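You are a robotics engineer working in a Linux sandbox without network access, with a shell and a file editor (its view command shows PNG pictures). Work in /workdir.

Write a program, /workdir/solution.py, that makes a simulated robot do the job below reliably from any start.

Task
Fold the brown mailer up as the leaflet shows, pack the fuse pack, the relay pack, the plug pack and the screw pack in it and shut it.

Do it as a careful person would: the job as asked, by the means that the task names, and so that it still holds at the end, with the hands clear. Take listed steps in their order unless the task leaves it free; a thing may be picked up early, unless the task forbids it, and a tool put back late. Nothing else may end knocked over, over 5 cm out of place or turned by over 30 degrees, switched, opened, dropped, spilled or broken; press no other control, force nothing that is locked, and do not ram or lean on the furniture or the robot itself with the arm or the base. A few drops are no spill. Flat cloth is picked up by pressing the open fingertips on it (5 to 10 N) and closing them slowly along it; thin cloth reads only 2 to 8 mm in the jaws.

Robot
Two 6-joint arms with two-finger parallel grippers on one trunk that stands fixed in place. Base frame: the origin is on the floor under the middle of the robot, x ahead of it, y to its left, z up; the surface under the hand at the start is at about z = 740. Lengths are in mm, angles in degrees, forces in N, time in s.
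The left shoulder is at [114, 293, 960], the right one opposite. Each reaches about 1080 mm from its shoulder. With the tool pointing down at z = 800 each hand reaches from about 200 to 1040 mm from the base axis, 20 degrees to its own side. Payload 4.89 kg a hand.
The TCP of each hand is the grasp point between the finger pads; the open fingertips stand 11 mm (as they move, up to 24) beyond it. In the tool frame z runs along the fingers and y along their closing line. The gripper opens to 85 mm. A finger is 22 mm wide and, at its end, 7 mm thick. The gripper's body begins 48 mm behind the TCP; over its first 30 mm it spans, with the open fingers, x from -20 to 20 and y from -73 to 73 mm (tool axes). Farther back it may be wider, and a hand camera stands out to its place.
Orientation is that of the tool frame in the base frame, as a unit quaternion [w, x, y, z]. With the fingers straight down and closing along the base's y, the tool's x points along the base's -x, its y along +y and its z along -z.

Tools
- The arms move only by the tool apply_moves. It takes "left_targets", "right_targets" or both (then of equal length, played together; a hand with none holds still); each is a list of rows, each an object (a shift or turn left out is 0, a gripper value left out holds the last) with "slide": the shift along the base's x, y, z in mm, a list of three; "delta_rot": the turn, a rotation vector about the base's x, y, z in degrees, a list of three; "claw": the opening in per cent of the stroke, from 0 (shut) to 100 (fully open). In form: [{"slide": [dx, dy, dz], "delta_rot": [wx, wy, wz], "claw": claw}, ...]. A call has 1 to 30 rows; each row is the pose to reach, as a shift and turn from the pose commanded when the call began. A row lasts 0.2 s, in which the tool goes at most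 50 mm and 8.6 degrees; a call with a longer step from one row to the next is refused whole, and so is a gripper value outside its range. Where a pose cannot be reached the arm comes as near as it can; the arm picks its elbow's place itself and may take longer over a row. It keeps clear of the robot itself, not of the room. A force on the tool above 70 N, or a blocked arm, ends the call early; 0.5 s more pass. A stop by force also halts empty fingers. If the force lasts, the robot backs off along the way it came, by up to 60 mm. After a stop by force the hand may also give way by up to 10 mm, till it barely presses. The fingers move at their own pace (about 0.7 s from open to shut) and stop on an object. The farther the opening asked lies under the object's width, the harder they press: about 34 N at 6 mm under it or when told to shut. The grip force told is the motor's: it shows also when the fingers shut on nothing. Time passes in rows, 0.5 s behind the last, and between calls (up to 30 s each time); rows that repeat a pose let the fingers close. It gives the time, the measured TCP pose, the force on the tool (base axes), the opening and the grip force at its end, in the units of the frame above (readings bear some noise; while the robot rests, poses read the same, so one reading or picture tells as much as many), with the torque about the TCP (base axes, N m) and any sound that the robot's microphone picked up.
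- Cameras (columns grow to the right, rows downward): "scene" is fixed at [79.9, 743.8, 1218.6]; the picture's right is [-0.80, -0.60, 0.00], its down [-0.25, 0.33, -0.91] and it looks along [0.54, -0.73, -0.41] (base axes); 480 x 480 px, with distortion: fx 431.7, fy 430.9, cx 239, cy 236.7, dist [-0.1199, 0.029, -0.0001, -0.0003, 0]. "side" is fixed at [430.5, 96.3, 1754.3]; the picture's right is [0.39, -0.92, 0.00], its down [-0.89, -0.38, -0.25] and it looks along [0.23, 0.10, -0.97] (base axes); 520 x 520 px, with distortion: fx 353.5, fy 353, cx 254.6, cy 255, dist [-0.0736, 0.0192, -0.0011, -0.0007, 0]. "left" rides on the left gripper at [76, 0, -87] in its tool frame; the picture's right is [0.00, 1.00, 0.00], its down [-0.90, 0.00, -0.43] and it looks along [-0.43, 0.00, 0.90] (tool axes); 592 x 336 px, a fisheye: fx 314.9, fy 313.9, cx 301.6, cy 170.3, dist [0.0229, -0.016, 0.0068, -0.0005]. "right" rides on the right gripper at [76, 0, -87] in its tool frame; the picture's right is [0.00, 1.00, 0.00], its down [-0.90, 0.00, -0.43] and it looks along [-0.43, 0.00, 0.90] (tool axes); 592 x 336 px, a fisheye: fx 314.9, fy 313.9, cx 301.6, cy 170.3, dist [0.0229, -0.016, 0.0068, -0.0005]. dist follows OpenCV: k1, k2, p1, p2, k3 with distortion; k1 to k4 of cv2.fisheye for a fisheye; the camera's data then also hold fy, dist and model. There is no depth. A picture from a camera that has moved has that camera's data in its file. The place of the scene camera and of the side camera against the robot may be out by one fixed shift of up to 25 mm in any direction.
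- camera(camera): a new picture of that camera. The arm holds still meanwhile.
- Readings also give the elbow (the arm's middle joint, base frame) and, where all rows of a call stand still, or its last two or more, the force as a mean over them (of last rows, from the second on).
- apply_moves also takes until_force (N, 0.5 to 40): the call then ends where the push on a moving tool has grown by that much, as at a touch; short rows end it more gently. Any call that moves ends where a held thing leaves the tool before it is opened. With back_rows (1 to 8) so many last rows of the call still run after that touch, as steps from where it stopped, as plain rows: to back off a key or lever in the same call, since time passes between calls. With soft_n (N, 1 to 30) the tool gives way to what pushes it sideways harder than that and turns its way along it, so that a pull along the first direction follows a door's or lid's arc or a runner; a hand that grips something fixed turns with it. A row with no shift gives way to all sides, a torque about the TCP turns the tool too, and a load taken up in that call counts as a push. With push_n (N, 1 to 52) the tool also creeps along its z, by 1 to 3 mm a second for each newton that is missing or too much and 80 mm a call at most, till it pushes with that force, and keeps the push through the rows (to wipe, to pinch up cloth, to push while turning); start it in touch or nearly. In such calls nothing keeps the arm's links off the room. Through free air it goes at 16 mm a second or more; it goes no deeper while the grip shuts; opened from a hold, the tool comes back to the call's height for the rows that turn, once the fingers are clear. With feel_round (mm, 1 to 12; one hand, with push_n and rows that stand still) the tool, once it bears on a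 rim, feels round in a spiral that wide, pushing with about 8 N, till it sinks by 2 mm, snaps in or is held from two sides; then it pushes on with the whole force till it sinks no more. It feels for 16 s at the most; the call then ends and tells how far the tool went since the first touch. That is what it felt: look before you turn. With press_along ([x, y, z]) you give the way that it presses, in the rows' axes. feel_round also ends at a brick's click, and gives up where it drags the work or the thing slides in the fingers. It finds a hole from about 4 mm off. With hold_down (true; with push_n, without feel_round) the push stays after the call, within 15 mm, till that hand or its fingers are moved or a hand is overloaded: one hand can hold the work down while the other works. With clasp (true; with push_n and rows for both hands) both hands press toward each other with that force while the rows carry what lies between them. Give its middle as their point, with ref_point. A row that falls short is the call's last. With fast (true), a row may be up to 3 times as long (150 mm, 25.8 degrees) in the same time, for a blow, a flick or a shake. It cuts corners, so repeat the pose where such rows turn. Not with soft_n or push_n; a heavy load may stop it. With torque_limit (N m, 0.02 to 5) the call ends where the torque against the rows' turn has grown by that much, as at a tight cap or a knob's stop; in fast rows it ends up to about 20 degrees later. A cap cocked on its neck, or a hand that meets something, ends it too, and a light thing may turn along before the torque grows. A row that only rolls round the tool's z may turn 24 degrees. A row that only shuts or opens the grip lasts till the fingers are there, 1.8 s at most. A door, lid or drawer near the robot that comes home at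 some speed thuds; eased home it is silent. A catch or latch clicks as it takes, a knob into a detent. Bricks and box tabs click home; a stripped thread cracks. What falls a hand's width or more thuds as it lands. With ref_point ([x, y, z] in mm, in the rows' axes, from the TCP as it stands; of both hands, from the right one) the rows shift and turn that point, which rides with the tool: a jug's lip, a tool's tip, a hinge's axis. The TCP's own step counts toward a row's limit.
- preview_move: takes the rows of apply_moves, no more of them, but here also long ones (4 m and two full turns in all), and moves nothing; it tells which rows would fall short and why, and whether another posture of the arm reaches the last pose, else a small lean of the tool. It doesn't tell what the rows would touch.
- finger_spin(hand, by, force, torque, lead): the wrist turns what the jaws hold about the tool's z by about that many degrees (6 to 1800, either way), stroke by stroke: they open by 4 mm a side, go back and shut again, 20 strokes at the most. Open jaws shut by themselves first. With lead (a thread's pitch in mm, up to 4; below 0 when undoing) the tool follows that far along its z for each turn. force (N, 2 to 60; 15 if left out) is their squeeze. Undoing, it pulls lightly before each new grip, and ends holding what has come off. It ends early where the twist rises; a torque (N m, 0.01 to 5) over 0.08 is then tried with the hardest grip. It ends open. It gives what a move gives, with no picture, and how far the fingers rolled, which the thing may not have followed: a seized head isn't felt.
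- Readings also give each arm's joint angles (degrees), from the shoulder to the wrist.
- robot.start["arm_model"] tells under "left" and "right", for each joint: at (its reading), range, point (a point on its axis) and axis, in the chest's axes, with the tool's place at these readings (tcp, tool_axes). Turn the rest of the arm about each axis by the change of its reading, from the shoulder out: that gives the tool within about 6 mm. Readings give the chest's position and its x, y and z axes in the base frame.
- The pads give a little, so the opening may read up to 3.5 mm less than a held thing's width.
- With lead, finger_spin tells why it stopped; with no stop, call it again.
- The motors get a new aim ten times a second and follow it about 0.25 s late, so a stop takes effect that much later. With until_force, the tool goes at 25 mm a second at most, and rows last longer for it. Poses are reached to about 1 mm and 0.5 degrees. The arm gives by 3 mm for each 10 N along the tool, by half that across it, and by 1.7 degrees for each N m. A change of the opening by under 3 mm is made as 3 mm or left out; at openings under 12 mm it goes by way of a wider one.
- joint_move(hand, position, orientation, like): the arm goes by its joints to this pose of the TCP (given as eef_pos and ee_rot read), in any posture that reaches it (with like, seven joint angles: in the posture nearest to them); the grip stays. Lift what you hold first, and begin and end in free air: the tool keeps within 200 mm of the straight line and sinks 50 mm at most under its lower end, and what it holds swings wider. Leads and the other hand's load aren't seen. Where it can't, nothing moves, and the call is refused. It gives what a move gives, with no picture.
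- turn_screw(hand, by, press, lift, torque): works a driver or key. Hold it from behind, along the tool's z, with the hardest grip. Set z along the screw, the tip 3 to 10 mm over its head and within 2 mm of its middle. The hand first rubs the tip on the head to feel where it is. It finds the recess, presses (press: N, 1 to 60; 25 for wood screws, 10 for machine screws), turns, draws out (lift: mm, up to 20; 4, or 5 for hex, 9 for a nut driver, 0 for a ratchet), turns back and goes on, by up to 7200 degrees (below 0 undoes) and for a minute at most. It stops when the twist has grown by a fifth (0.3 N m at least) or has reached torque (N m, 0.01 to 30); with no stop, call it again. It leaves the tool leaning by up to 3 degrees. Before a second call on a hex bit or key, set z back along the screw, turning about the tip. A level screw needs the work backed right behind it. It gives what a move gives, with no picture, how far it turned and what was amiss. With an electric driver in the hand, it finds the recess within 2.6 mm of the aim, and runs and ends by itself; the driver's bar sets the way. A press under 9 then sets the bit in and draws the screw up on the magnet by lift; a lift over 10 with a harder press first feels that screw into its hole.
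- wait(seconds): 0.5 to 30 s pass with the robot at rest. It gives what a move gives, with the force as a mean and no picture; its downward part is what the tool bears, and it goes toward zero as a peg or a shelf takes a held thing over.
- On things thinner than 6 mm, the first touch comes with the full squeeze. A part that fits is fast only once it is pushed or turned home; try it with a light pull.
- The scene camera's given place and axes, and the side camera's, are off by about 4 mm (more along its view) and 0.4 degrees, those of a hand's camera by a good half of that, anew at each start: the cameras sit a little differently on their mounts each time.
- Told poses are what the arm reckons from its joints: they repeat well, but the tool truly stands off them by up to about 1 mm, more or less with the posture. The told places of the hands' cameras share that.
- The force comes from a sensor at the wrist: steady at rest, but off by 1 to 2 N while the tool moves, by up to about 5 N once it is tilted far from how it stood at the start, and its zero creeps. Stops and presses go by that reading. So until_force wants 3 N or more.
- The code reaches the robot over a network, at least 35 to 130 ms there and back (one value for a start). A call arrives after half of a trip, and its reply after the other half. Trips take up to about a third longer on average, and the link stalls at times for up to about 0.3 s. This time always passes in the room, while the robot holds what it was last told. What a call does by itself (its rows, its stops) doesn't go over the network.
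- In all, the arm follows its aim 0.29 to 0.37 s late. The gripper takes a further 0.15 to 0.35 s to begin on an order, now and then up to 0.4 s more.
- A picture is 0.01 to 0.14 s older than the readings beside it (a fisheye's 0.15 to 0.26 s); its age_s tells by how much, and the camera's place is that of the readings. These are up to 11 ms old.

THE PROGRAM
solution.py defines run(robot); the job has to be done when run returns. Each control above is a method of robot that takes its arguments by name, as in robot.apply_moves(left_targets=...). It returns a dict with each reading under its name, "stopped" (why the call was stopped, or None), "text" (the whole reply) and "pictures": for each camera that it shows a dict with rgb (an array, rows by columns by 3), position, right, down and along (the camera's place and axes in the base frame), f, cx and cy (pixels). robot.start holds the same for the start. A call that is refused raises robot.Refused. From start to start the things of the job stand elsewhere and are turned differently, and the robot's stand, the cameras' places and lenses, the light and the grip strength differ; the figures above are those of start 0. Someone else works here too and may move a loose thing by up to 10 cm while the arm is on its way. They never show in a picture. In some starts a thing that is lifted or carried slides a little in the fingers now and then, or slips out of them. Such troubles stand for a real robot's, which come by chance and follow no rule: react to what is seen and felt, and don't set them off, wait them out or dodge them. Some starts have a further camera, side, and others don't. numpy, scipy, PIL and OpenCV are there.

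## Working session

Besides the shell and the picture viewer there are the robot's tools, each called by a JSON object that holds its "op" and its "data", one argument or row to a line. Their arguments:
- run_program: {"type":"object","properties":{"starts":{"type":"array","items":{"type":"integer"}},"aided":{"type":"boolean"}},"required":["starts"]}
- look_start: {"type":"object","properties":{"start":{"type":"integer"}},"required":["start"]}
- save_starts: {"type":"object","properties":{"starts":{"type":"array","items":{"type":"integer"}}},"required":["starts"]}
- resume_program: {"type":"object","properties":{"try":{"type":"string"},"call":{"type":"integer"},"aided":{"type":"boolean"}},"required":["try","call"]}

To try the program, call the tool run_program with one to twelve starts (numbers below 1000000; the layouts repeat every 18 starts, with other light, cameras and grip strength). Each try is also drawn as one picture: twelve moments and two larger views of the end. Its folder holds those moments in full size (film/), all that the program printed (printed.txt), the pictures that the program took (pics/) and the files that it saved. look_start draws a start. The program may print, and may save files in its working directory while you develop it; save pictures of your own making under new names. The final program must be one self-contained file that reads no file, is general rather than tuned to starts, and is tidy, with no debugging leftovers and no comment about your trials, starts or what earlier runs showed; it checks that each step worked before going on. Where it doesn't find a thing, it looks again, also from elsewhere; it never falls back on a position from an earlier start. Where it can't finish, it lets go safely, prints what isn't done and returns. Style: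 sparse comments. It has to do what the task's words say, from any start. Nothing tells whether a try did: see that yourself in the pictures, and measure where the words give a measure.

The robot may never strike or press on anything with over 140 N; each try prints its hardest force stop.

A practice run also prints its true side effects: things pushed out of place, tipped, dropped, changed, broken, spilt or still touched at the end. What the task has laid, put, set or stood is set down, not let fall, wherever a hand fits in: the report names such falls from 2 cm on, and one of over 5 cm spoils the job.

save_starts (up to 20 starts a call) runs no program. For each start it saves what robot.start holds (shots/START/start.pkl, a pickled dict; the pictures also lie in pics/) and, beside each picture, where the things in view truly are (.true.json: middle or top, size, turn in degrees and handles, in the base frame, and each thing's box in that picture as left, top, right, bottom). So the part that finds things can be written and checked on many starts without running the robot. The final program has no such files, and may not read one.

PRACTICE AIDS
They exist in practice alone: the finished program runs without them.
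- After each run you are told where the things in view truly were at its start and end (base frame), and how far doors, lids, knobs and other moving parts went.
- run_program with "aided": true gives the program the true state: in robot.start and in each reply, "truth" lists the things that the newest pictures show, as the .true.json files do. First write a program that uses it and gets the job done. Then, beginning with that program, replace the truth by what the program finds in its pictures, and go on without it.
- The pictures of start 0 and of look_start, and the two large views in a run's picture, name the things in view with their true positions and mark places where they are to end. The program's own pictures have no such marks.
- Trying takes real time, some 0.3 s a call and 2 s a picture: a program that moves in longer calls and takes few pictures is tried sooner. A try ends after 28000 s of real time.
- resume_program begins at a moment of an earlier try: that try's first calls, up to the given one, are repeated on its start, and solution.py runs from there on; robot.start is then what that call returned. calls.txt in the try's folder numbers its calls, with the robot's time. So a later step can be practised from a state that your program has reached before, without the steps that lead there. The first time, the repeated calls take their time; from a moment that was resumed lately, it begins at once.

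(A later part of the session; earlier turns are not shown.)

```bash
cd /workdir && wc -l dev/base.py dev/model.py dev/paths.py dev/see.py dev/job.py dev/fold2.py && cat dev/job.py
```

```text
  198 dev/base.py
   55 dev/model.py
  174 dev/paths.py
  258 dev/see.py
  275 dev/job.py
  421 dev/fold2.py
 1381 total

PIVOT = V(0, 45, 0)
CAGE_PLAY = 3
OUTLINE = np.vstack([points for points, _ in RIMS.values()])


class Bench:
    """What is known of the things on the table, and the means to look at them and to handle the packs."""

    def __init__(self, robot):
        self.A = Arms(robot)
        self.fix = {h: np.zeros(6) for h in HANDS}
        self.B = Frame((650, 0, TABLE_GUESS), -90)
        self.angles = {}
        self.packs = {}
        self.edge = self.foot = self.carried = None

    def snap(self, *hands):
        A = self.A
        A.last = A.robot.wait(seconds=.5)
        grippers = {h: (A.pos(h), A.rot(h), A.gap(h)) for h in HANDS}
        return [View(A.robot.camera(camera=h)['pictures'][h], h, grippers, self.fix[h]) for h in hands]

    def rise(self, hands, height):
        A = self.A
        ways = {h: [above((A.p[h], None, None), self.B.o[2] + height)] for h in hands if A.p[h][2] < self.B.o[2] + height - 5}
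        if ways:
            A.move(ways)

    def views_from(self, plan, x=0, y=0):
        views = []
        for (ahead, out), distance, turn, tilt in plan:
            self.A.move({h: [eye_pose((x + ahead, y + s * out, self.B.o[2]), distance, s * turn, tilt)]
                         for h, s in zip(HANDS, (1, -1))})
            views += self.snap(*HANDS)
        return views

    def locate(self, views, anew=False, **options):
        """Fit the mailer where it is believed to be and, failing that, search the table for it."""
        for search in (True,) if anew else (False, True):
            yaws = range(-180, 180, 5) if anew else self.B.yaw + np.arange(-50, 51, 5)
            B = search_mailer(views, self.B, self.angles, yaws) if search else self.B
            B, found, share, spread = fit_mailer(views, B, self.angles, **options)
            self.note(f'fit search={search} share {share:.2f} spread {spread:.1f}', B, found)
            if share > .62 and spread < 2.5:
                self.B, self.angles = B, found
                return True
        return False

    def survey(self):
        """Find the blank, the packs, the table's front edge and the leaflet, and gauge the table's height."""
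        views = []
        for plan in (SURVEY, WIDER_SURVEY):
            views += self.views_from(plan)
            if self.locate(views, anew=True, calibrate=True):
                self.packs = {name: find_pack(views, name, self.B, {}) for name in PACKS}
                self.edge, self.foot = find_limits(views, self.B)
                if all(self.packs.values()) and self.edge and self.foot:
                    break
        else:
            raise Stuck('the blank, a pack, the leaflet or the edge of the table was not found')
        self.note(f'limits {self.edge} {self.foot}')
        middle = self.B.P(0, 30, 0)
        h = HANDS[int(middle[1] < 0)]
        self.A.follow(h, [at(Frame(middle, -90), (0, 0, z), UPRIGHT) for z in (120, 22)], hold=1)
        if not self.touch(h, -UP, 40):
            raise Stuck('the table was not felt')
        self.B.o[2] = self.A.tips(h)[2] - CARD
        self.note(f'table {self.B.o[2]:.1f}')
        self.stand_by(h)

    def touch(self, h, way, reach, force=5, **options):
        return self.A.go(h, self.A.p[h] + way * reach, until_force=force, step=2.5 if reach < 45 else 4, **options)

    def stand_by(self, *hands):
        self.rise(hands, 200)
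        self.A.move({h: [(V(560, 330 if h == 'left' else -330, self.B.o[2] + 240), DOWN, None)] for h in hands})

    def hunt(self, name):
        """Look over the whole table for a pack that is not where it was."""
        for plan in (SURVEY, WIDER_SURVEY):
            self.rise(HANDS, 260)
            views = self.views_from(plan)
            pack = find_pack(views, name, self.B, self.angles)
            if pack:
                self.packs[name] = pack
                self.stand_by(*HANDS)
                return
        raise Stuck(f'the {name} pack was not found')

    def hand_for(self, pack):
        return HANDS[int(pack.place[1] < self.B.o[1])]

    def boxed(self, pack):
        return bool(self.angles) and over_floor(self.B, pack.place)

    def awkward(self, pack):
        """Whether a pack stands on its side, or lies where the gripper would meet a wall of the box."""
        u, v, _ = abs(self.B.inv(pack.place))
        return pack.size[2] > PACK_HEIGHT or bool(self.angles) and u < 160 and v < 120

    def shove(self, pack):
        """Drag a pack away from the box under the fingertips; one that stands on its side falls flat."""
        A, B, h = self.A, self.B, self.hand_for(pack)
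        s = 1 if h == 'right' else -1
        way = B.M[:, 0] * s if self.angles else V(0, -s, 0)
        thin = Rz(pack.yaw)[:, 1]
        if pack.size[2] > PACK_HEIGHT and abs(thin @ way) < .7:
            way = thin * np.sign(thin[0])
        top = Frame(pack.place + UP * pack.size[2] / 2, B.yaw if self.angles else -90)
        pose = lambda z: at(top, (0, 0, z), lean(10 * s, 0, 80 * s))
        A.follow(h, [pose(130), pose(20)], hold=1)
        self.touch(h, -UP, 30)
        A.go(h, A.p[h] - UP * 2)
        A.go(h, A.p[h] + way * 70, step=10)
        self.note('SHOVED')
        pack.place = pack.place + way * 60
        self.rise([h], 130)

    def grasp(self, name):
        """Take a pack by its width, looking again on the way down. Returns the hand, or None for a pack in the box."""
        A = self.A
        for _ in range(8):
            pack = self.packs[name]
            if self.boxed(pack):
                return None
            h, gap = self.hand_for(pack), pack.size[1] + 18
            self.rise([h], 110)
            for height, leeway in ((120, 25), (34, 6)):
                yaw = wrap(pack.yaw, 180)
                A.follow(h, [shifted(pack_pose(pack.place, yaw, pack.size[2], gap), UP * height)])
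                seen = find_pack(self.snap(h), name, self.B, self.angles)
                self.note(f'{name} at {height}', seen)
                if not seen:
                    self.hunt(name)
                    break
                moved = np.linalg.norm(seen.place - pack.place) + abs(wrap(seen.yaw - pack.yaw, 180))
                pack = self.packs[name] = seen
                if moved > leeway or self.boxed(pack):
                    self.note('MOVED')
                    break
                if self.awkward(pack):
                    self.shove(pack)
                    break
            else:
                pose = pack_pose(pack.place, yaw + wrap(pack.yaw - yaw, 180), pack.size[2], gap)
                A.follow(h, [shifted(pose, UP * 22)])
                if not A.follow(h, [pose], until_force=8, step=5):
                    A.go(h, gap=pack.size[1] - 8)
                    self.note('grasped')
                    if abs(A.gap(h) - pack.size[1] + 1) < 4:
                        self.carried = h, pack
                        return h
                self.note('RETRY grasp')
                A.go(h, gap=gap + 3)
        raise Stuck(f'the {name} pack could not be grasped')

    def carry(self, way, step=30):
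        h, pack = self.carried
        self.A.follow(h, [(p, R, None) for p, R, _ in way], step=step, carrying=True)
        if self.A.gap(h) < pack.size[1] - 5:
            raise Slipped('a pack slipped out of the fingers')

    def set_down(self, room):
        """Lower the held pack till it bears, and let it go."""
        A, (h, pack) = self.A, self.carried
        self.touch(h, -UP, A.tips(h)[2] - self.B.o[2], 6, carrying=True)
        if A.gap(h) < pack.size[1] - 5:
            raise Slipped('a pack slipped out of the fingers')
        A.go(h, gap=pack.size[1] + room)
        pack.place = A.tips(h) + UP * 2
        self.carried = None

    def route(self, B, goal):
        """The next stroke toward the goal, between the table's edge and the leaflet: frames of the blank, and each
        hand's notch. The hands change notches where the line between them points at the robot."""
        turn = wrap(goal.yaw - B.yaw)
        last = abs(turn) <= 95
        yaws = steps(B.yaw, B.yaw + turn + (np.clip(turn, -CAGE_PLAY, CAGE_PLAY) if last else -np.sign(turn) * 90), 4)
        notch = dict(zip(HANDS, (-1, 1) if sin(yaws.mean()) < 0 else (1, -1)))
        if abs(sin(B.yaw)) < .4 and max(np.linalg.norm(stretch(h, B.P(NOTCH * (s, 1, 1)))) for h, s in notch.items()) > 950:
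            notch, yaws, last = {h: -s for h, s in notch.items()}, yaws[:1], False
        start, end = B.P(PIVOT), goal.P(PIVOT)
        ahead = lambda points: np.array([(points - PIVOT) @ Rz(a)[0] for a in yaws])
        least = self.edge + 26 - ahead(NOTCH * V((-1, 1, 1), (1, 1, 1))).min()
        x = min(max(end[0], least), self.foot - 14 - ahead(OUTLINE).max())
        spots = [V(x, end[1] - (NOTCH - PIVOT)[1] * cos(a), end[2]) for a in yaws]
        line = lambda a, b: np.linspace(a, b, int(np.linalg.norm(b - a) / 10) + 2)
        corner = V(min(start[0], x), *start[1:])
        way = [(p, B.yaw) for p in [*line(start, corner), *line(corner, spots[0])]] + list(zip(spots, yaws))
        way += [(p, yaws[-1]) for p in line(spots[-1], end)] if last else []
        return [Frame(p - Rz(a) @ PIVOT, a) for p, a in way], notch

    def work_place(self):
        """Where the arms can reach every crease: ahead of the robot, the lid away from it."""
        x = min(np.clip(self.edge + WALL_V + 10, 615, 635), self.foot - FLAP_V - FLAP_LEN - 20)
        if x < self.edge + 40:
            raise Stuck('there is no room to fold between the edge of the table and the leaflet')
        return Frame((x, -5, self.B.o[2]), -90)

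    def make_room(self, goal):
        """Move the packs out of the blank's way and the hands' way."""
        frames = [self.B]
        for _ in range(3):
            frames += self.route(frames[-1], goal)[0]
        swept = np.vstack([OUTLINE[::3] @ F.M.T + F.o for F in frames])[:, :2]
        def in_way(p, margin=0):
            u, v, _ = goal.inv(p)
            return abs(u) < 300 + margin and v < 190 + margin or np.linalg.norm(swept - p[:2], axis=1).min() < 58 + margin
        for _ in range(10):
            pack = min((p for p in self.packs.values() if in_way(p.place)), key=lambda p: -abs(p.place[1]), default=None)
            if not pack:
                return
            h = self.grasp(pack.name)
            pack = self.packs[pack.name]
            others = [p.place for p in self.packs.values() if p is not pack]
            spots = [V(x, y, pack.place[2]) for x in range(max(self.edge + 70, 480), 830, 20) for y in range(-490, 491, 20)]
            spots = [p for p in spots if not in_way(p, 25) and min(np.linalg.norm(p - q) for q in others) > 105]
            spot = min(spots, key=lambda p: np.linalg.norm(p - pack.place))
            end = pack_pose(spot, 0, pack.size[2], pack.size[1])
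            try:
                self.carry([(self.A.p[h] + UP * 26, None, None), shifted(end, UP * 26), shifted(end, UP * 12)])
                self.set_down(16)
                pack.yaw = 0
            except Slipped:
                self.note('SLIP')
                self.carried = None
                self.hunt(pack.name)
            self.rise([h], 120)
            self.note('parked')
            if abs(self.A.p[h][1]) < 300:
                self.stand_by(h)
        raise Stuck('the packs could not be moved aside')

    def slide_blank(self, frames, notch):
        """Cage the blank between two fingertips that stand in its notches, and take it along."""
        A, B = self.A, self.B
        self.rise(HANDS, 120)
        A.move({h: [notch_pose(B, h, s, 130, 40), notch_pose(B, h, s, 70, 20)] for h, s in notch.items()})
        if not self.locate(self.snap(*HANDS)) or np.linalg.norm(self.B.o - B.o) + 2 * abs(self.B.yaw - B.yaw) > 12:
            return
        B = self.B
        A.move({h: [notch_pose(B, h, s, 5, 16)] for h, s in notch.items()}, hold=1)
        z = {}
        for h in HANDS:
            aim = A.pos(h)[2] - 5
            z[h] = (A.pos(h)[2] - aim if self.touch(h, -UP, 9) else 0) - 1.3
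        self.note(f'caging {V(*z.values())}')
        def low(F, h, out=0):
            """The fingertip bears lightly on the table, but not at its edge, where it would catch."""
            over_table = notch_pose(F, h, notch[h], 0, out)[0][0] > self.edge + 6
            return notch_pose(F, h, notch[h], max(z[h], -3) if over_table else 1, out)
        A.move({h: [low(B, h, 16), low(B, h)] for h in HANDS}, step=2.5, hold=1)
        A.move({h: [low(F, h) for F in frames[1:]] for h in HANDS}, step=11)
        self.B = frames[-1]
        self.note('slid')
        A.move({h: [low(self.B, h, 8), notch_pose(self.B, h, s, 120, 30)] for h, s in notch.items()})

    def bring_blank(self):
        for _ in range(8):
            goal = self.work_place()
            self.make_room(goal)
            x, y, _ = self.B.o - goal.o
            if abs(x) < 9 and abs(y) < 15 and abs(wrap(self.B.yaw - goal.yaw)) < 3:
                views = self.views_from(CLOSE_SURVEY, *goal.o[:2])
                if self.locate(views, calibrate=True) and np.linalg.norm(self.B.o - goal.o) < 40:
                    self.B = Frame(self.B.o, wrap(self.B.yaw))
                    return
                continue
            self.slide_blank(*self.route(self.B, goal))
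            self.stand_by(*HANDS)
            views = self.views_from(CLOSE_SURVEY[:1], *goal.o[:2])
            if not self.locate(views) and not self.locate(self.views_from(SURVEY), anew=True):
                raise Stuck('the blank was lost from sight')
        raise Stuck('the blank could not be brought before the robot')
```

```bash
cd /workdir && cat dev/see.py
```

```text
def gripper_parts(gap):
    t, h = tip_len(gap), gap / 2
    box = lambda xs, ys, zs: [(x, y, z) for x in xs for y in ys for z in zs]
    parts = []
    for f in (-1, 1):
        parts.append(box((-11, 11), (f * h, f * (h + 13)), (t - 45, t)))
        parts.append(box((-20, 20), (f * h, f * (h + 32)), (t - 40, t - 58)) + box((-20, 20), (0, f * 70), (-62, -86)))
    return [np.array(p, float) for p in parts + [box((-55, 45), (-45, 45), (-75, -300)), box((40, 100), (-15, 15), (-80, -120))]]

class View:
    """One picture of a hand camera. fix: the camera's true shift and turn on its mount."""

    def __init__(self, pic, hand, grippers, fix):
        self.hand, self.pic, self.fix = hand, pic, fix
        self.place = np.array(pic['position'], float)
        self.axes = np.column_stack([pic['right'], pic['down'], pic['along']]).astype(float)
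        rgb = cv2.GaussianBlur(np.asarray(pic['rgb'], np.float32), (0, 0), .6)
        self.size = rgb.shape[:2]
        self.hue, self.sat, self.val = cv2.split(cv2.cvtColor(rgb / 255, cv2.COLOR_RGB2HSV))
        self.warm = (rgb[..., 0] - rgb[..., 2]) / (rgb.sum(-1) + 30)
        self.rgb = rgb
        self.card = (self.warm > .04) & (self.hue > 18) & (self.hue < 70) & (self.val > .15)
        hidden = np.zeros(self.size, np.uint8)
        for h, (p, R, gap) in grippers.items():
            for part in gripper_parts(gap)[:4 if h == hand else None]:
                part = ((part[:, None] * 3 + part) / 4).reshape(-1, 3) @ R.T + p
                part = part[(part - self.place) @ self.axes[:, 2] > 5]
                if len(part) > 2:
                    cv2.fillConvexPoly(hidden, cv2.convexHull(self.project(part).round().astype(np.int32)), 1)
        self.seen = cv2.dilate(hidden, np.ones((11, 11), np.uint8)) == 0

    def pose(self):
        return self.place + self.axes @ self.fix[:3], self.axes @ turned(self.fix[3:])

    def project(self, points):
        place, axes = self.pose()
        x, y, z = np.moveaxis((points - place) @ axes, -1, 0)
        r = np.hypot(x, y) + 1e-9
        t = np.minimum(np.arctan2(r, z), 1.5)
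        k = t * np.polyval([*self.pic['dist'][3::-1], 1], t * t) / r
        return np.stack([x * k * self.pic['f'] + self.pic['cx'], y * k * self.pic['fy'] + self.pic['cy']], -1)

    def on_plane(self, pixels, z):
        K = np.array([[self.pic['f'], 0, self.pic['cx']], [0, self.pic['fy'], self.pic['cy']], [0, 0, 1.]])
        flat = cv2.fisheye.undistortPoints(np.asarray(pixels, float).reshape(-1, 1, 2), K, V(*self.pic['dist'][:4]))[:, 0]
        place, axes = self.pose()
        rays = np.c_[flat, np.ones(len(flat))] @ axes.T
        return place + rays * ((z - place[2]) / np.minimum(rays[:, 2], -1e-3))[:, None]

    def sample(self, image, pixels, outside=0):
        at = np.asarray(pixels, np.float32)
        return cv2.remap(image.astype(np.float32), at[..., 0], at[..., 1], cv2.INTER_LINEAR, borderValue=outside)

def _rims():
    out = {}
    for name, (*_, outline) in DIE.items():
        points, ways = [], []
        for a, b in zip(np.array(outline, float), np.roll(outline, -1, 0)):
            n = int(np.ceil(np.linalg.norm(b - a) / 5))
            points += [V(*(a + (b - a) * (k + .5) / n), MID) for k in range(n)]
            ways += [V(*unit(b - a), 0)] * n
        out[name] = np.array(points), np.array(ways)
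    return out

RIMS = _rims()
RIM_ENDS = np.cumsum([len(p) for p, _ in RIMS.values()])[:-1]

def rim(B, angles):
    """Points along all panel edges in the base frame, with the edges' directions and the panels' normals."""
    parts = [(RIMS[n][0] @ R.T + t, RIMS[n][1] @ R.T, np.tile(R[:, 2], (len(RIMS[n][0]), 1)))
             for n, (R, t) in placements(angles).items()]
    points, ways, normals = (np.vstack(x) @ B.M.T for x in zip(*parts))
    return points + B.o, ways, normals

def silhouette(size, points, normals, project):
    mask = np.zeros(size, np.uint8)
    for face in (-MID, 0, MID):
        for outline in np.split(np.round(project(points + face * normals) * 8).astype(np.int32), RIM_ENDS):
            cv2.fillPoly(mask, [outline], 1, shift=3)
    return mask

def search_mailer(views, B, angles, yaws, cell=5):
    """The place and yaw at which the mailer's shadow on the table best matches the card that is seen."""
    xs, ys, half = np.arange(-100, 1500, cell), np.arange(-900, 900, cell), 400 // cell
    grid = np.stack([*np.meshgrid(xs, ys), np.full((len(ys), len(xs)), B.o[2])], -1)
    evidence = [v.sample((v.card * 2. - 1) * v.seen, v.project(grid)) for v in views]
    best = (-np.inf, B)
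    for yaw in yaws:
        points, _, normals = rim(Frame(B.o, yaw), angles)
        score = 0
        for v, seen in zip(views, evidence):
            eye = v.pose()[0]
            shadow = lambda P: eye + (P - eye) * ((eye[2] - B.o[2]) / np.maximum(eye[2] - P[:, 2:], 40))
            shape = silhouette((2 * half + 1,) * 2, points, normals, lambda P: (shadow(P) - B.o)[:, :2] / cell + half)
            template = 2. * shape.astype(np.float32) - cv2.dilate(shape, np.ones((7, 7), np.uint8))
            score = score + cv2.matchTemplate(seen, template, cv2.TM_CCORR)
        j, i = np.unravel_index(score.argmax(), score.shape)
        if score[j, i] > best[0]:
            best = (score[j, i], Frame((xs[i + half], ys[j + half], B.o[2]), yaw))
    return best[1]

def mismatch(views, B, angles):
    """The share of the mailer's expected area in which the pictures disagree."""
    points, _, normals = rim(B, angles)
    wrong = area = 0
    for v in views:
        shape = silhouette(v.size, points, normals, v.project) > 0
        wrong += np.count_nonzero(shape & ~v.card & v.seen) - np.count_nonzero(shape & v.card & v.seen)
        area += np.count_nonzero(v.card & v.seen)
    return 1 + wrong / max(area, 1)

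def likeliest(views, B, angles, names):
    """The named creases' angles as believed, unless others explain the pictures clearly better."""
    ranges = {'lid': range(-10, 91, 5), 'flap': range(0, 106, 15)}
    choices = product(*([angles[n], *ranges.get(n, range(-40, 121, 5))] for n in names))
    return min(({**angles, **dict(zip(names, c))} for c in choices),
               key=lambda a: mismatch(views, B, a) + .01 * any(a[n] != angles[n] for n in names))

def edge_matches(v, B, angles, reach):
    """Rim points on the silhouette, each with its face, its outward direction and the edge seen nearest to it."""
    points, ways, normals = rim(B, angles)
    shape = silhouette(v.size, points, normals, v.project)
    mid = v.project(points)
    way = v.project(points + ways) - mid
    long = np.linalg.norm(way, axis=1)
    across = way[:, ::-1] * (1, -1) / (long[:, None] + 1e-9)
    index = np.tile(np.arange(len(points)), 2)
    across = np.vstack([across, -across])
    face = MID * np.sign(((v.project(points + normals) - mid)[index] * across).sum(1))
    start = v.project(points[index] + face[:, None] * normals[index])
    line = lambda ts: start[:, None] + across[:, None] * np.asarray(ts)[:, None]
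    keep = (v.sample(shape, line([2, 4, 7])) < .5).all(1) & (v.sample(shape, line([-.7]))[:, 0] > .5) & (long[index] > .15)
    keep &= (v.sample(v.seen, line([-4, 0, 4])) > .9).all(1)
    index, across, face, start = index[keep], across[keep], face[keep], start[keep]
    if not len(index):
        return index, face, across, start, 0
    ts = np.arange(-reach - 3, reach + 3.1, .5)
    warm, card = v.sample(v.warm, line(ts)), v.sample(v.card, line(ts))
    drop = np.where((card[:, :-12] > .5) & (card[:, 12:] < .5), warm[:, 3:-9] - warm[:, 9:-3], 0)
    k = (drop * (1 - .4 * abs(ts[6:-6]) / reach)).argmax(1)
    rows = np.arange(len(k))[:, None]
    near = k[:, None] + np.arange(13)
    fall = np.maximum(-np.diff(warm[rows, near], axis=1), 0) ** 2
    shift = (fall * (ts[near][:, 1:] - .25)).sum(1) / (fall.sum(1) + 1e-12)
    found = drop[rows[:, 0], k] > .03
    return index[found], face[found], across[found], (start + across * shift[:, None])[found], len(index)

def fit_mailer(views, B, angles, free=(), calibrate=False):
    """Refine the mailer's place, the free angles and, if asked, the camera mounts on the silhouette's edges.
    Returns the frame, the angles, the share of the silhouette that fits and the place's spread in mm."""
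    fixes = list({v.hand: v.fix for v in views}.values()) if calibrate else []
    x = np.r_[B.o[:2], B.yaw, 0, [angles.get(n, 0) for n in free], np.ravel(fixes)]
    prior = x.copy()
    sigma = np.r_[5, 5, 2.5, .4, [8] * len(free), [2.5, 2.5, 2.5, .25, .25, .25] * len(fixes)]
    def state(x):
        for k, fix in enumerate(fixes):
            fix[:] = x[4 + len(free) + 6 * k:][:6]
        return Frame((*x[:2], B.o[2]), x[2]), {**angles, **dict(zip(free, x[4:]))}
    for reach in (16, 12, 8, 5, 3, 3):
        matches = [edge_matches(v, *state(x), reach) for v in views]
        def misses(x):
            points, _, normals = rim(*state(x))
            return np.concatenate([((v.project(points[i] + face[:, None] * normals[i]) - at) * across).sum(1) + x[3]
                                   for v, (i, face, across, at, _) in zip(views, matches)])
        r = misses(x)
        J = np.column_stack([(misses(x + d) - r) / .05 for d in np.eye(len(x)) * .05])
        move = np.zeros(len(x))
        for _ in range(4):
            weight = .3 / (1 + ((r + J @ move) / (reach / 4)) ** 2) ** 2
            H = J.T @ (J * weight[:, None]) + np.diag(sigma ** -2)
            move = -np.linalg.solve(H, J.T @ (weight * r) + (x - prior) / sigma ** 2)
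        x = x + move
    r = misses(x)
    spread = np.sqrt(np.diag(np.linalg.inv(H)))
    share = np.count_nonzero(abs(r) < 1.5) / max(1, sum(m[4] for m in matches))
    INFO.update(r=r, x=x, spread=spread, matches=matches)
    return *state(x), share, np.linalg.norm(spread[:3] * (1, 1, 2))

class Pack:
    """A pack as seen: middle, yaw of its longer level side, and its size along that, across it and upward."""

    def __init__(self, name, place, yaw, size, miss):
        self.name, self.place, self.yaw, self.size, self.miss = name, place, yaw, size, miss

def pack_blobs(v, name, mailer):
    low, high = PACKS[name][2]
    mask = ((v.hue - low) % 360 < high - low) & (v.sat > .3) & (v.val > .12)
    if name == 'screw':
        card = (mailer > 0) & v.card & v.seen
        usual = np.median(v.warm[card]) if card.any() else .13
        mask &= (cv2.dilate(mailer, np.ones((9, 9), np.uint8)) == 0) | (v.warm > usual + .07) & (v.hue > 46)
    mask = cv2.morphologyEx(mask.astype(np.uint8), cv2.MORPH_CLOSE, np.ones((5, 5), np.uint8))
    for contour in cv2.findContours(mask, cv2.RETR_EXTERNAL, cv2.CHAIN_APPROX_NONE)[0]:
        hull = cv2.convexHull(contour)
        whole = v.sample(v.seen, contour.transpose(1, 0, 2) + .01).mean() > .97 and (contour > 0).all()
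        if cv2.contourArea(hull) > 120 and whole:
            yield hull[:, 0].astype(float)

def over_floor(B, point):
    return (abs(B.inv(point)[:2]) < (SIDE_U, WALL_V)).all()

def find_pack(views, name, B, angles):
    """The best match of a block, lying on any face on the table or in the box, with a patch of the pack's colour."""
    length, width, _ = PACKS[name]
    ways = np.array([(cos(a), sin(a)) for a in range(0, 360, 10)])
    cube = np.array([(x, y, z) for x in (-.5, .5) for y in (-.5, .5) for z in (-.5, .5)])
    lies = {(length, width, PACK_HEIGHT): 1, (length, PACK_HEIGHT, width): 1.6, (width, PACK_HEIGHT, length): 1.8}
    limit = V(np.inf, np.inf, np.inf, 1.2)
    points, _, normals = rim(B, angles)
    best = None
    for v in views:
        for hull in pack_blobs(v, name, silhouette(v.size, points, normals, v.project)):
            extent = (hull @ ways.T).max(0) + .3
            for level in (0, CARD, CARD + PACK_HEIGHT, CARD + 2 * PACK_HEIGHT):
                flat = v.on_plane(hull, B.o[2] + level + PACK_HEIGHT / 2)
                middle, sides, turn = cv2.minAreaRect(flat[:, :2].astype(np.float32))
                plausible = 35 < max(sides) < 130 and 250 < middle[0] < 1150 and abs(middle[1]) < 750
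                if not plausible or over_floor(B, V(*middle, 0)) != (level > 0):
                    continue
                pixel = np.linalg.norm(flat.mean(0) - v.place) / v.pic['f']
                for size, doubt in lies.items():
                    z = B.o[2] + level + size[2] / 2
                    misses = lambda x: (v.project(cube * size @ Rz(x[2]).T + V(*x[:2], z)) @ ways.T).max(0) - extent + x[3]
                    fits = [least_squares(misses, [*middle, turn + t, 0], bounds=(-limit, limit), max_nfev=15) for t in (0, 90)]
                    fit = min(fits, key=lambda f: f.cost)
                    miss = (np.sqrt(np.mean(fit.fun ** 2)) + .3) * pixel * doubt
                    if miss < 3.5 and (best is None or miss < best.miss):
                        best = Pack(name, V(*fit.x[:2], z), fit.x[2], size, miss)
    return best

def find_limits(views, B):
    """The x of the table's front edge and of the leaflet's foot, each None if it is not seen."""
    cell = 4
    xs, ys = np.arange(200, 1300, cell), np.arange(-480, 480, cell)
    grid = np.stack([*np.meshgrid(xs, ys), np.full((len(ys), len(xs)), B.o[2])], -1)
    points, _, normals = rim(B, {})
    steps, feet = [], []
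    for v in views:
        pixels = v.project(grid)
        mailer = cv2.dilate(silhouette(v.size, points, normals, v.project), np.ones((11, 11), np.uint8)) > 0
        free = v.sample(v.seen & ~mailer, pixels) > .9
        colour = np.log(v.sample(v.rgb, pixels) + 20)
        change = colour[:, 4:] - colour[:, :-4]
        step = np.linalg.norm(change, axis=-1) + 2 * abs(np.diff(change, axis=-1)).sum(-1)
        steps.append(np.where(free[:, 4:] & free[:, :-4], step, np.nan))
        table = np.median(v.val[v.seen & ~mailer])
        white = (v.sample((v.val > min(.92, table * 1.3)) & (v.sat < .17), pixels) > .5) & free & (xs > B.P(0, 80, 0)[0])
        joined = cv2.morphologyEx(white.astype(np.uint8), cv2.MORPH_CLOSE, np.ones((5, 5), np.uint8))
        patches = cv2.connectedComponentsWithStats(joined)[2][1:]
        feet += [xs[x] for x, _, _, wide, area in patches if wide * cell > 120 and area * cell ** 2 > 5000]
    steps = np.vstack(steps)
    strength = [np.median(c[c >= 0]) if np.count_nonzero(c >= 0) > 80 and x < B.P(0, 55, 0)[0] else 0
                for x, c in zip(xs[2:], steps.T)]
    INFO.update(strength=np.array(strength), feet=feet)
    edges = [k for k in range(3, len(strength) - 3) if strength[k] > .3 and strength[k] == max(strength[k - 3:k + 4])]
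    return xs[2 + edges[-1]] if edges else None, min(feet, default=None)
INFO = {}
```

```bash
cd /workdir && cat dev/o10.py; cat dev/off.sh; cat dev/dbg.sh; cat dev/final.py; ls; ls runs 2>/dev/null | tail -20
```

```text
import pickle
def views_at(run, call, gaps):
    """the last len(gaps) pictures up to a call, with the state saved there"""
    d = f'/workdir/runs/{run}'
    cams = [int(l.split()[0]) for l in open(d + '/calls.txt') if 'camera' in l]
    pics = [f[:-4] for f in sorted(glob.glob(d + '/pics/*.png')) if '/000_' not in f]
    pics = pics[:]; cams = cams[-len(pics):]
    st = pickle.load(open(f'{d}/st{call:03d}.pkl', 'rb')); k = cams.index(call); out = []
    for pic, gap in zip(pics[k + 1 - len(gaps):], gaps):
        h = pic.split('_')[-1]; cam = loadpic(pic)
        g = {q: (st['cmd'][0][q], st['cmd'][1][q], 14) for q in HANDS}; g[h] = (*hand_of(cam), gap)
        out.append(View(cam, h, g, st['fix'][h]))
    return out, Frame(*st['B']), st['angles']
#!/bin/bash
cd /workdir; cat dev/base.py dev/model.py dev/geo.py "$@" > /tmp/off.py; python3 /tmp/off.py
#!/bin/bash
cd /workdir; dev/mk.sh dev/model.py dev/paths.py dev/see.py dev/job.py dev/fold2.py dev/dbg.py dev/e7.py "$@"
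import ast, re, sys
src = '\n'.join(open(f'/workdir/dev/{n}.py').read() for n in ('base', 'model', 'paths', 'see', 'job', 'fold2'))
lines = [l for l in src.splitlines() if not re.match(r'\s*((self|job)\.note\(|INFO\b)', l)]
src = '\n'.join(lines) + '\n'
tree = ast.parse(src)
lines = src.splitlines()
out, prev = [], None
for node in tree.body:
    first = node.lineno - 1
    while first and lines[first - 1].startswith('#'):
        first -= 1
    block = isinstance(node, (ast.FunctionDef, ast.ClassDef))
    if prev is not None:
        was_block, end = prev
        out += [''] * (2 if block or was_block else int(first > end))
    out += lines[first:node.end_lineno]
    prev = block, node.end_lineno
text = '\n'.join(out) + '\n'
assert ast.dump(ast.parse(text)) == ast.dump(tree)
open(sys.argv[1] if len(sys.argv) > 1 else '/workdir/solution.py', 'w').write(text)
names = [n.id for n in ast.walk(tree) if isinstance(n, ast.Name) and isinstance(n.ctx, ast.Load)] + [n.attr for n in ast.walk(tree) if isinstance(n, ast.Attribute) and isinstance(n.ctx, ast.Load)]
for n in ast.walk(tree):
    if isinstance(n, (ast.FunctionDef, ast.ClassDef)) and n.name not in names and n.name not in ('run', '__init__'): print('unused def', n.name)
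    if isinstance(n, ast.Attribute) and isinstance(n.ctx, ast.Store) and n.attr not in names: print('unused attr', n.attr, n.lineno)
    if isinstance(n, ast.FunctionDef):
        loads = {m.id for m in ast.walk(n) if isinstance(m, ast.Name) and isinstance(m.ctx, ast.Load)}
        for m in ast.walk(n):
            if isinstance(m, ast.Name) and isinstance(m.ctx, ast.Store) and m.id not in loads and m.id != '_': print('unused local', n.name, m.id)
        for a in n.args.args:
            if a.arg not in loads and a.arg != 'self': print('unused arg', n.name, a.arg)
for n in tree.body:
    if isinstance(n, ast.Assign):
        for m in ast.walk(n):
            if isinstance(m, ast.Name) and isinstance(m.ctx, ast.Store) and m.id not in names: print('unused global', m.id)
print(len(out), 'lines; longest', max(map(len, out)), '; over 140:', sum(len(l) > 140 for l in out))
__pycache__
dev
dev_047
dev_old
pics
runs
shots
solution.py
start0
062_start67
062_start68
062_start69
062_start70
062_start71
063_start55
063_start64
063_start66
063_start69
064_start64
065_start73
065_start82
065_start83
065_start84
065_start87
065_start88
066_start102
066_start74
066_start78
066_start92
```

```bash
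cd /workdir && cat dev/base.py dev/model.py
```

```text
"""Fold a roll-end mailer from its flat blank, pack four packs in it and shut it. Units: mm, degrees, N."""
import re
from contextlib import suppress
from functools import partial
from itertools import product

import cv2
import numpy as np
from scipy.optimize import least_squares
from scipy.spatial.transform import Rotation

HANDS = ('left', 'right')
HAND = {-1: 'left', 1: 'right'}
SIDE = {-1: 'L', 1: 'R'}
STROKE = 85.2
TABLE_GUESS = 740


class Stuck(Exception):
    """A step cannot be done."""


class Blocked(Stuck):
    """A move was stopped or fell short."""


class Slipped(Stuck):
    """A carried thing left the fingers."""


def V(*a):
    return np.array(a, float)


def unit(v):
    return np.asarray(v, float) / np.linalg.norm(v)


def sin(a):
    return np.sin(np.radians(a))


def cos(a):
    return np.cos(np.radians(a))


def wrap(a, period=360):
    return (a + period / 2) % period - period / 2


def steps(a, b, most):
    return np.linspace(a, b, int(np.ceil(abs(b - a) / most)) + 1)


def turned(vector):
    return Rotation.from_rotvec(np.radians(vector)).as_matrix()


def turn_of(R):
    return np.degrees(Rotation.from_matrix(R).as_rotvec())


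def Rx(a):
    return turned((a, 0, 0))


def Ry(a):
    return turned((0, a, 0))


def Rz(a):
    return turned((0, 0, a))


UP = V(0, 0, 1)
DOWN = np.diag([-1., 1., -1.])


def tip_len(gap):
    """How far the fingertips stand beyond the TCP."""
    return np.sqrt(57.5 ** 2 - (37 - (STROKE - min(gap, STROKE)) / 2) ** 2) - 33


class Frame:
    def __init__(self, origin, yaw):
        self.o, self.yaw, self.M = np.array(origin, float), yaw, Rz(yaw)

    def P(self, *p):
        return self.o + self.M @ np.ravel(p)

    def inv(self, p):
        return (p - self.o) @ self.M


class Arms:
    """Moves both hands through absolute poses, each a (place, rotation, gap); None keeps a part as it is."""

    def __init__(self, robot):
        self.robot, self.last = robot, robot.start
        self.p, self.R, self.presses = {}, {}, {}
        self.heard = ''
        for h in HANDS:
            self.sync(h)

    def sync(self, h):
        self.p[h], self.R[h] = self.pos(h), self.rot(h)

    def pos(self, h):
        return V(*self.last[h + '_eef_pos'])

    def rot(self, h):
        return Rotation.from_quat(np.roll(self.last[h + '_ee_rot'], -1)).as_matrix()

    def gap(self, h):
        return self.last[h + '_finger_gap']

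    def force(self, h):
        return V(*self.last[h + '_contact_force'])

    def tips(self, h):
        return self.pos(h) + self.rot(h)[:, 2] * tip_len(self.gap(h))

    def rows(self, ways, step, hold):
        now = {h: (self.p[h], self.R[h]) for h in ways}
        rows = {h: [] for h in ways}
        for i in range(max(map(len, ways.values()))):
            legs = {}
            for h, way in ways.items():
                p, R, gap = way[min(i, len(way) - 1)]
                p0, R0 = now[h]
                now[h] = (p0 if p is None else p, R0 if R is None else R)
                legs[h] = (p0, R0, now[h][0] - p0, turn_of(now[h][1] @ R0.T), gap)
            longest = max(max(np.linalg.norm(d) / step, np.linalg.norm(w) / 8) for _, _, d, w, _ in legs.values())
            n = max(1, int(np.ceil(longest - 1e-6)))
            for h, (p0, R0, d, w, gap) in legs.items():
                rows[h] += [(p0 + d * k / n, turned(w * k / n) @ R0, gap) for k in range(1, n + 1)]
        return {h: r + r[-1:] * hold for h, r in rows.items()}

    def row(self, h, p, R, gap):
        row = {'slide': (p - self.p[h]).tolist(), 'delta_rot': turn_of(R @ self.R[h].T).tolist()}
        if gap is not None:
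            row['claw'] = float(np.clip(gap / STROKE * 100, 0, 100))
        return row

    def play(self, rows, options):
        self.last = self.robot.apply_moves(**{h + '_targets': [self.row(h, *pose) for pose in rows[h]] for h in rows}, **options)
        self.heard += ' '.join(re.findall('heard:.*', self.last['text']))
        stopped = self.last['stopped'] or ''
        for h in HANDS:
            if stopped or h in rows and 'push_n' in options:
                self.sync(h)
            elif h in rows:
                self.p[h], self.R[h] = rows[h][-1][:2]
        if any(np.linalg.norm(self.pos(h) - self.p[h]) > 22 for h in rows):
            raise Blocked('a hand fell short of its aim')
        return stopped

    def move(self, ways, step=40, hold=0, carrying=False, **options):
        """Play the hands' lists of poses together. Tells whether a touch that was asked for ended the move.
        After a stop by a passing force the move goes on slowly."""
        rows = self.rows(ways, step, hold)
        self.presses = {h: force for h, force in self.presses.items() if h not in ways}
        stops = overloads = 0
        while any(rows.values()):
            stopped = self.play({h: r[:30] for h, r in rows.items()}, options)
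            if not stopped:
                rows = {h: r[30:] for h, r in rows.items()}
                continue
            stops += 1
            if 'passed its limit' in stopped:
                overloads += 1
                step = min(step, 12)
                for h, force in list(self.presses.items()):
                    self.press(h, force)
            elif 'held thing left' in stopped:
                if carrying:
                    raise Slipped('a pack slipped out of the fingers')
            elif 'until_force' in options:
                return True
            else:
                raise Blocked(stopped)
            if overloads > 1 or stops > 5:
                raise Blocked(stopped)
            row = int((re.findall(r'row (\d+)', stopped) or [1])[0])
            rows = self.rows({h: r[row - 1:] or r[-1:] for h, r in rows.items()}, step, 0)
        return False

    def follow(self, h, way, **options):
        return self.move({h: way}, **options)

    def go(self, h, p=None, R=None, gap=None, **options):
        return self.move({h: [(p, R, gap)]}, **options)

    def press(self, h, force):
        """Push straight down till this hand is moved again."""
        self.go(h, push_n=force, hold_down=True, hold=3, press_along=[0, 0, -1])
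        self.presses[h] = force


# The blank, in its own frame: u along the floor, v toward the lid, z up from the table.
CARD = 2.6
MID = CARD / 2
SIDE_U, WALL_V, EAR_U, WING_U = 93.2, 54.0, 89.6, 82.0
HEIGHT, LID_LEN, FLAP_LEN = 59.1, 104.8, 54.0
TOP_U, INNER_U, END_U, TAB_U = 152.5, 159.2, 216.3, 218.9
LID_V = WALL_V + HEIGHT
FLAP_V = LID_V + LID_LEN

def _mirror(half):
    return half + [(-u, v) for u, v in half[::-1]]

def _die_line():
    """name: (parent, point on the crease, crease axis, outline)"""
    front = [(3.8, -103.6), (7.2, -105.8), (9.5, -109.2), (10.3, -LID_V), (EAR_U, -LID_V), (EAR_U, -WALL_V)]
    flap = [(77.5, FLAP_V), (77.5, 252), (76, 259.5), (71.5, 266), (65, 270.5), (57.5, 272)]
    d = {'floor': (None, None, None, _mirror([(SIDE_U, -WALL_V), (SIDE_U, WALL_V)])),
         'front': ('floor', (0, -WALL_V), (-1, 0), _mirror(front)),
         'back': ('floor', (0, WALL_V), (1, 0), _mirror([(EAR_U, WALL_V), (EAR_U, LID_V)])),
         'lid': ('back', (0, LID_V), (1, 0), _mirror([(WING_U, LID_V), (WING_U, FLAP_V)])),
         'flap': ('lid', (0, FLAP_V), (1, 0), _mirror(flap))}
    ear = [(EAR_U, 56.5), (135.3, 56.5), (139.7, 60), (139.7, 96), (114, 110), (EAR_U, 111.5)]
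    wing = [(WING_U, 115.5), (90, 116.5), (99.8, 121.5), (109.5, 129.6), (119.4, 140.5), (126.4, 150.3),
            (132, 161), (132, 195), (WING_U, 211.5)]
    inner = [(INNER_U, 51.6), (END_U, 48.5), (END_U, 38), (TAB_U, 37), (TAB_U, 20), (END_U, 19)]
    for s, k in ((-1, 'L'), (1, 'R')):
        def put(name, parent, u, outline):
            d[name + k] = (parent, (s * u, 0), (0, -s), [(s * a, b) for a, b in outline])
        put('fear', 'front', EAR_U, [(a, -b) for a, b in ear])
        put('bear', 'back', EAR_U, ear)
        put('wing', 'lid', WING_U, wing)
        put('outer', 'floor', SIDE_U, [(SIDE_U, -55), (TOP_U, -55), (TOP_U, 55), (SIDE_U, 55)])
        put('top', 'outer' + k, TOP_U, [(TOP_U, -52), (INNER_U, -52), (INNER_U, 52), (TOP_U, 52)])
        put('inner', 'top' + k, INNER_U, [(u, -v) for u, v in inner] + inner[::-1])
    return d

DIE = _die_line()

def placements(angles):
    """name: (R, t) that carry a panel from the flat blank to its folded place."""
    out = {}
    for name, (parent, point, axis, _) in DIE.items():
        if parent is None:
            out[name] = (np.eye(3), np.zeros(3))
            continue
        Rp, tp = out[parent]
        R = turned(V(*axis, 0) * angles.get(name, 0))
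        c = V(*point, MID)
        out[name] = (Rp @ R, Rp @ (c - R @ c) + tp)
    return out

PACK_HEIGHT = 17
# name: length, width, range of hue
PACKS = {'fuse': (60, 40, (-20, 16)), 'relay': (56, 36, (202, 235)), 'plug': (58, 38, (110, 158)), 'screw': (52, 34, (44, 70))}
```

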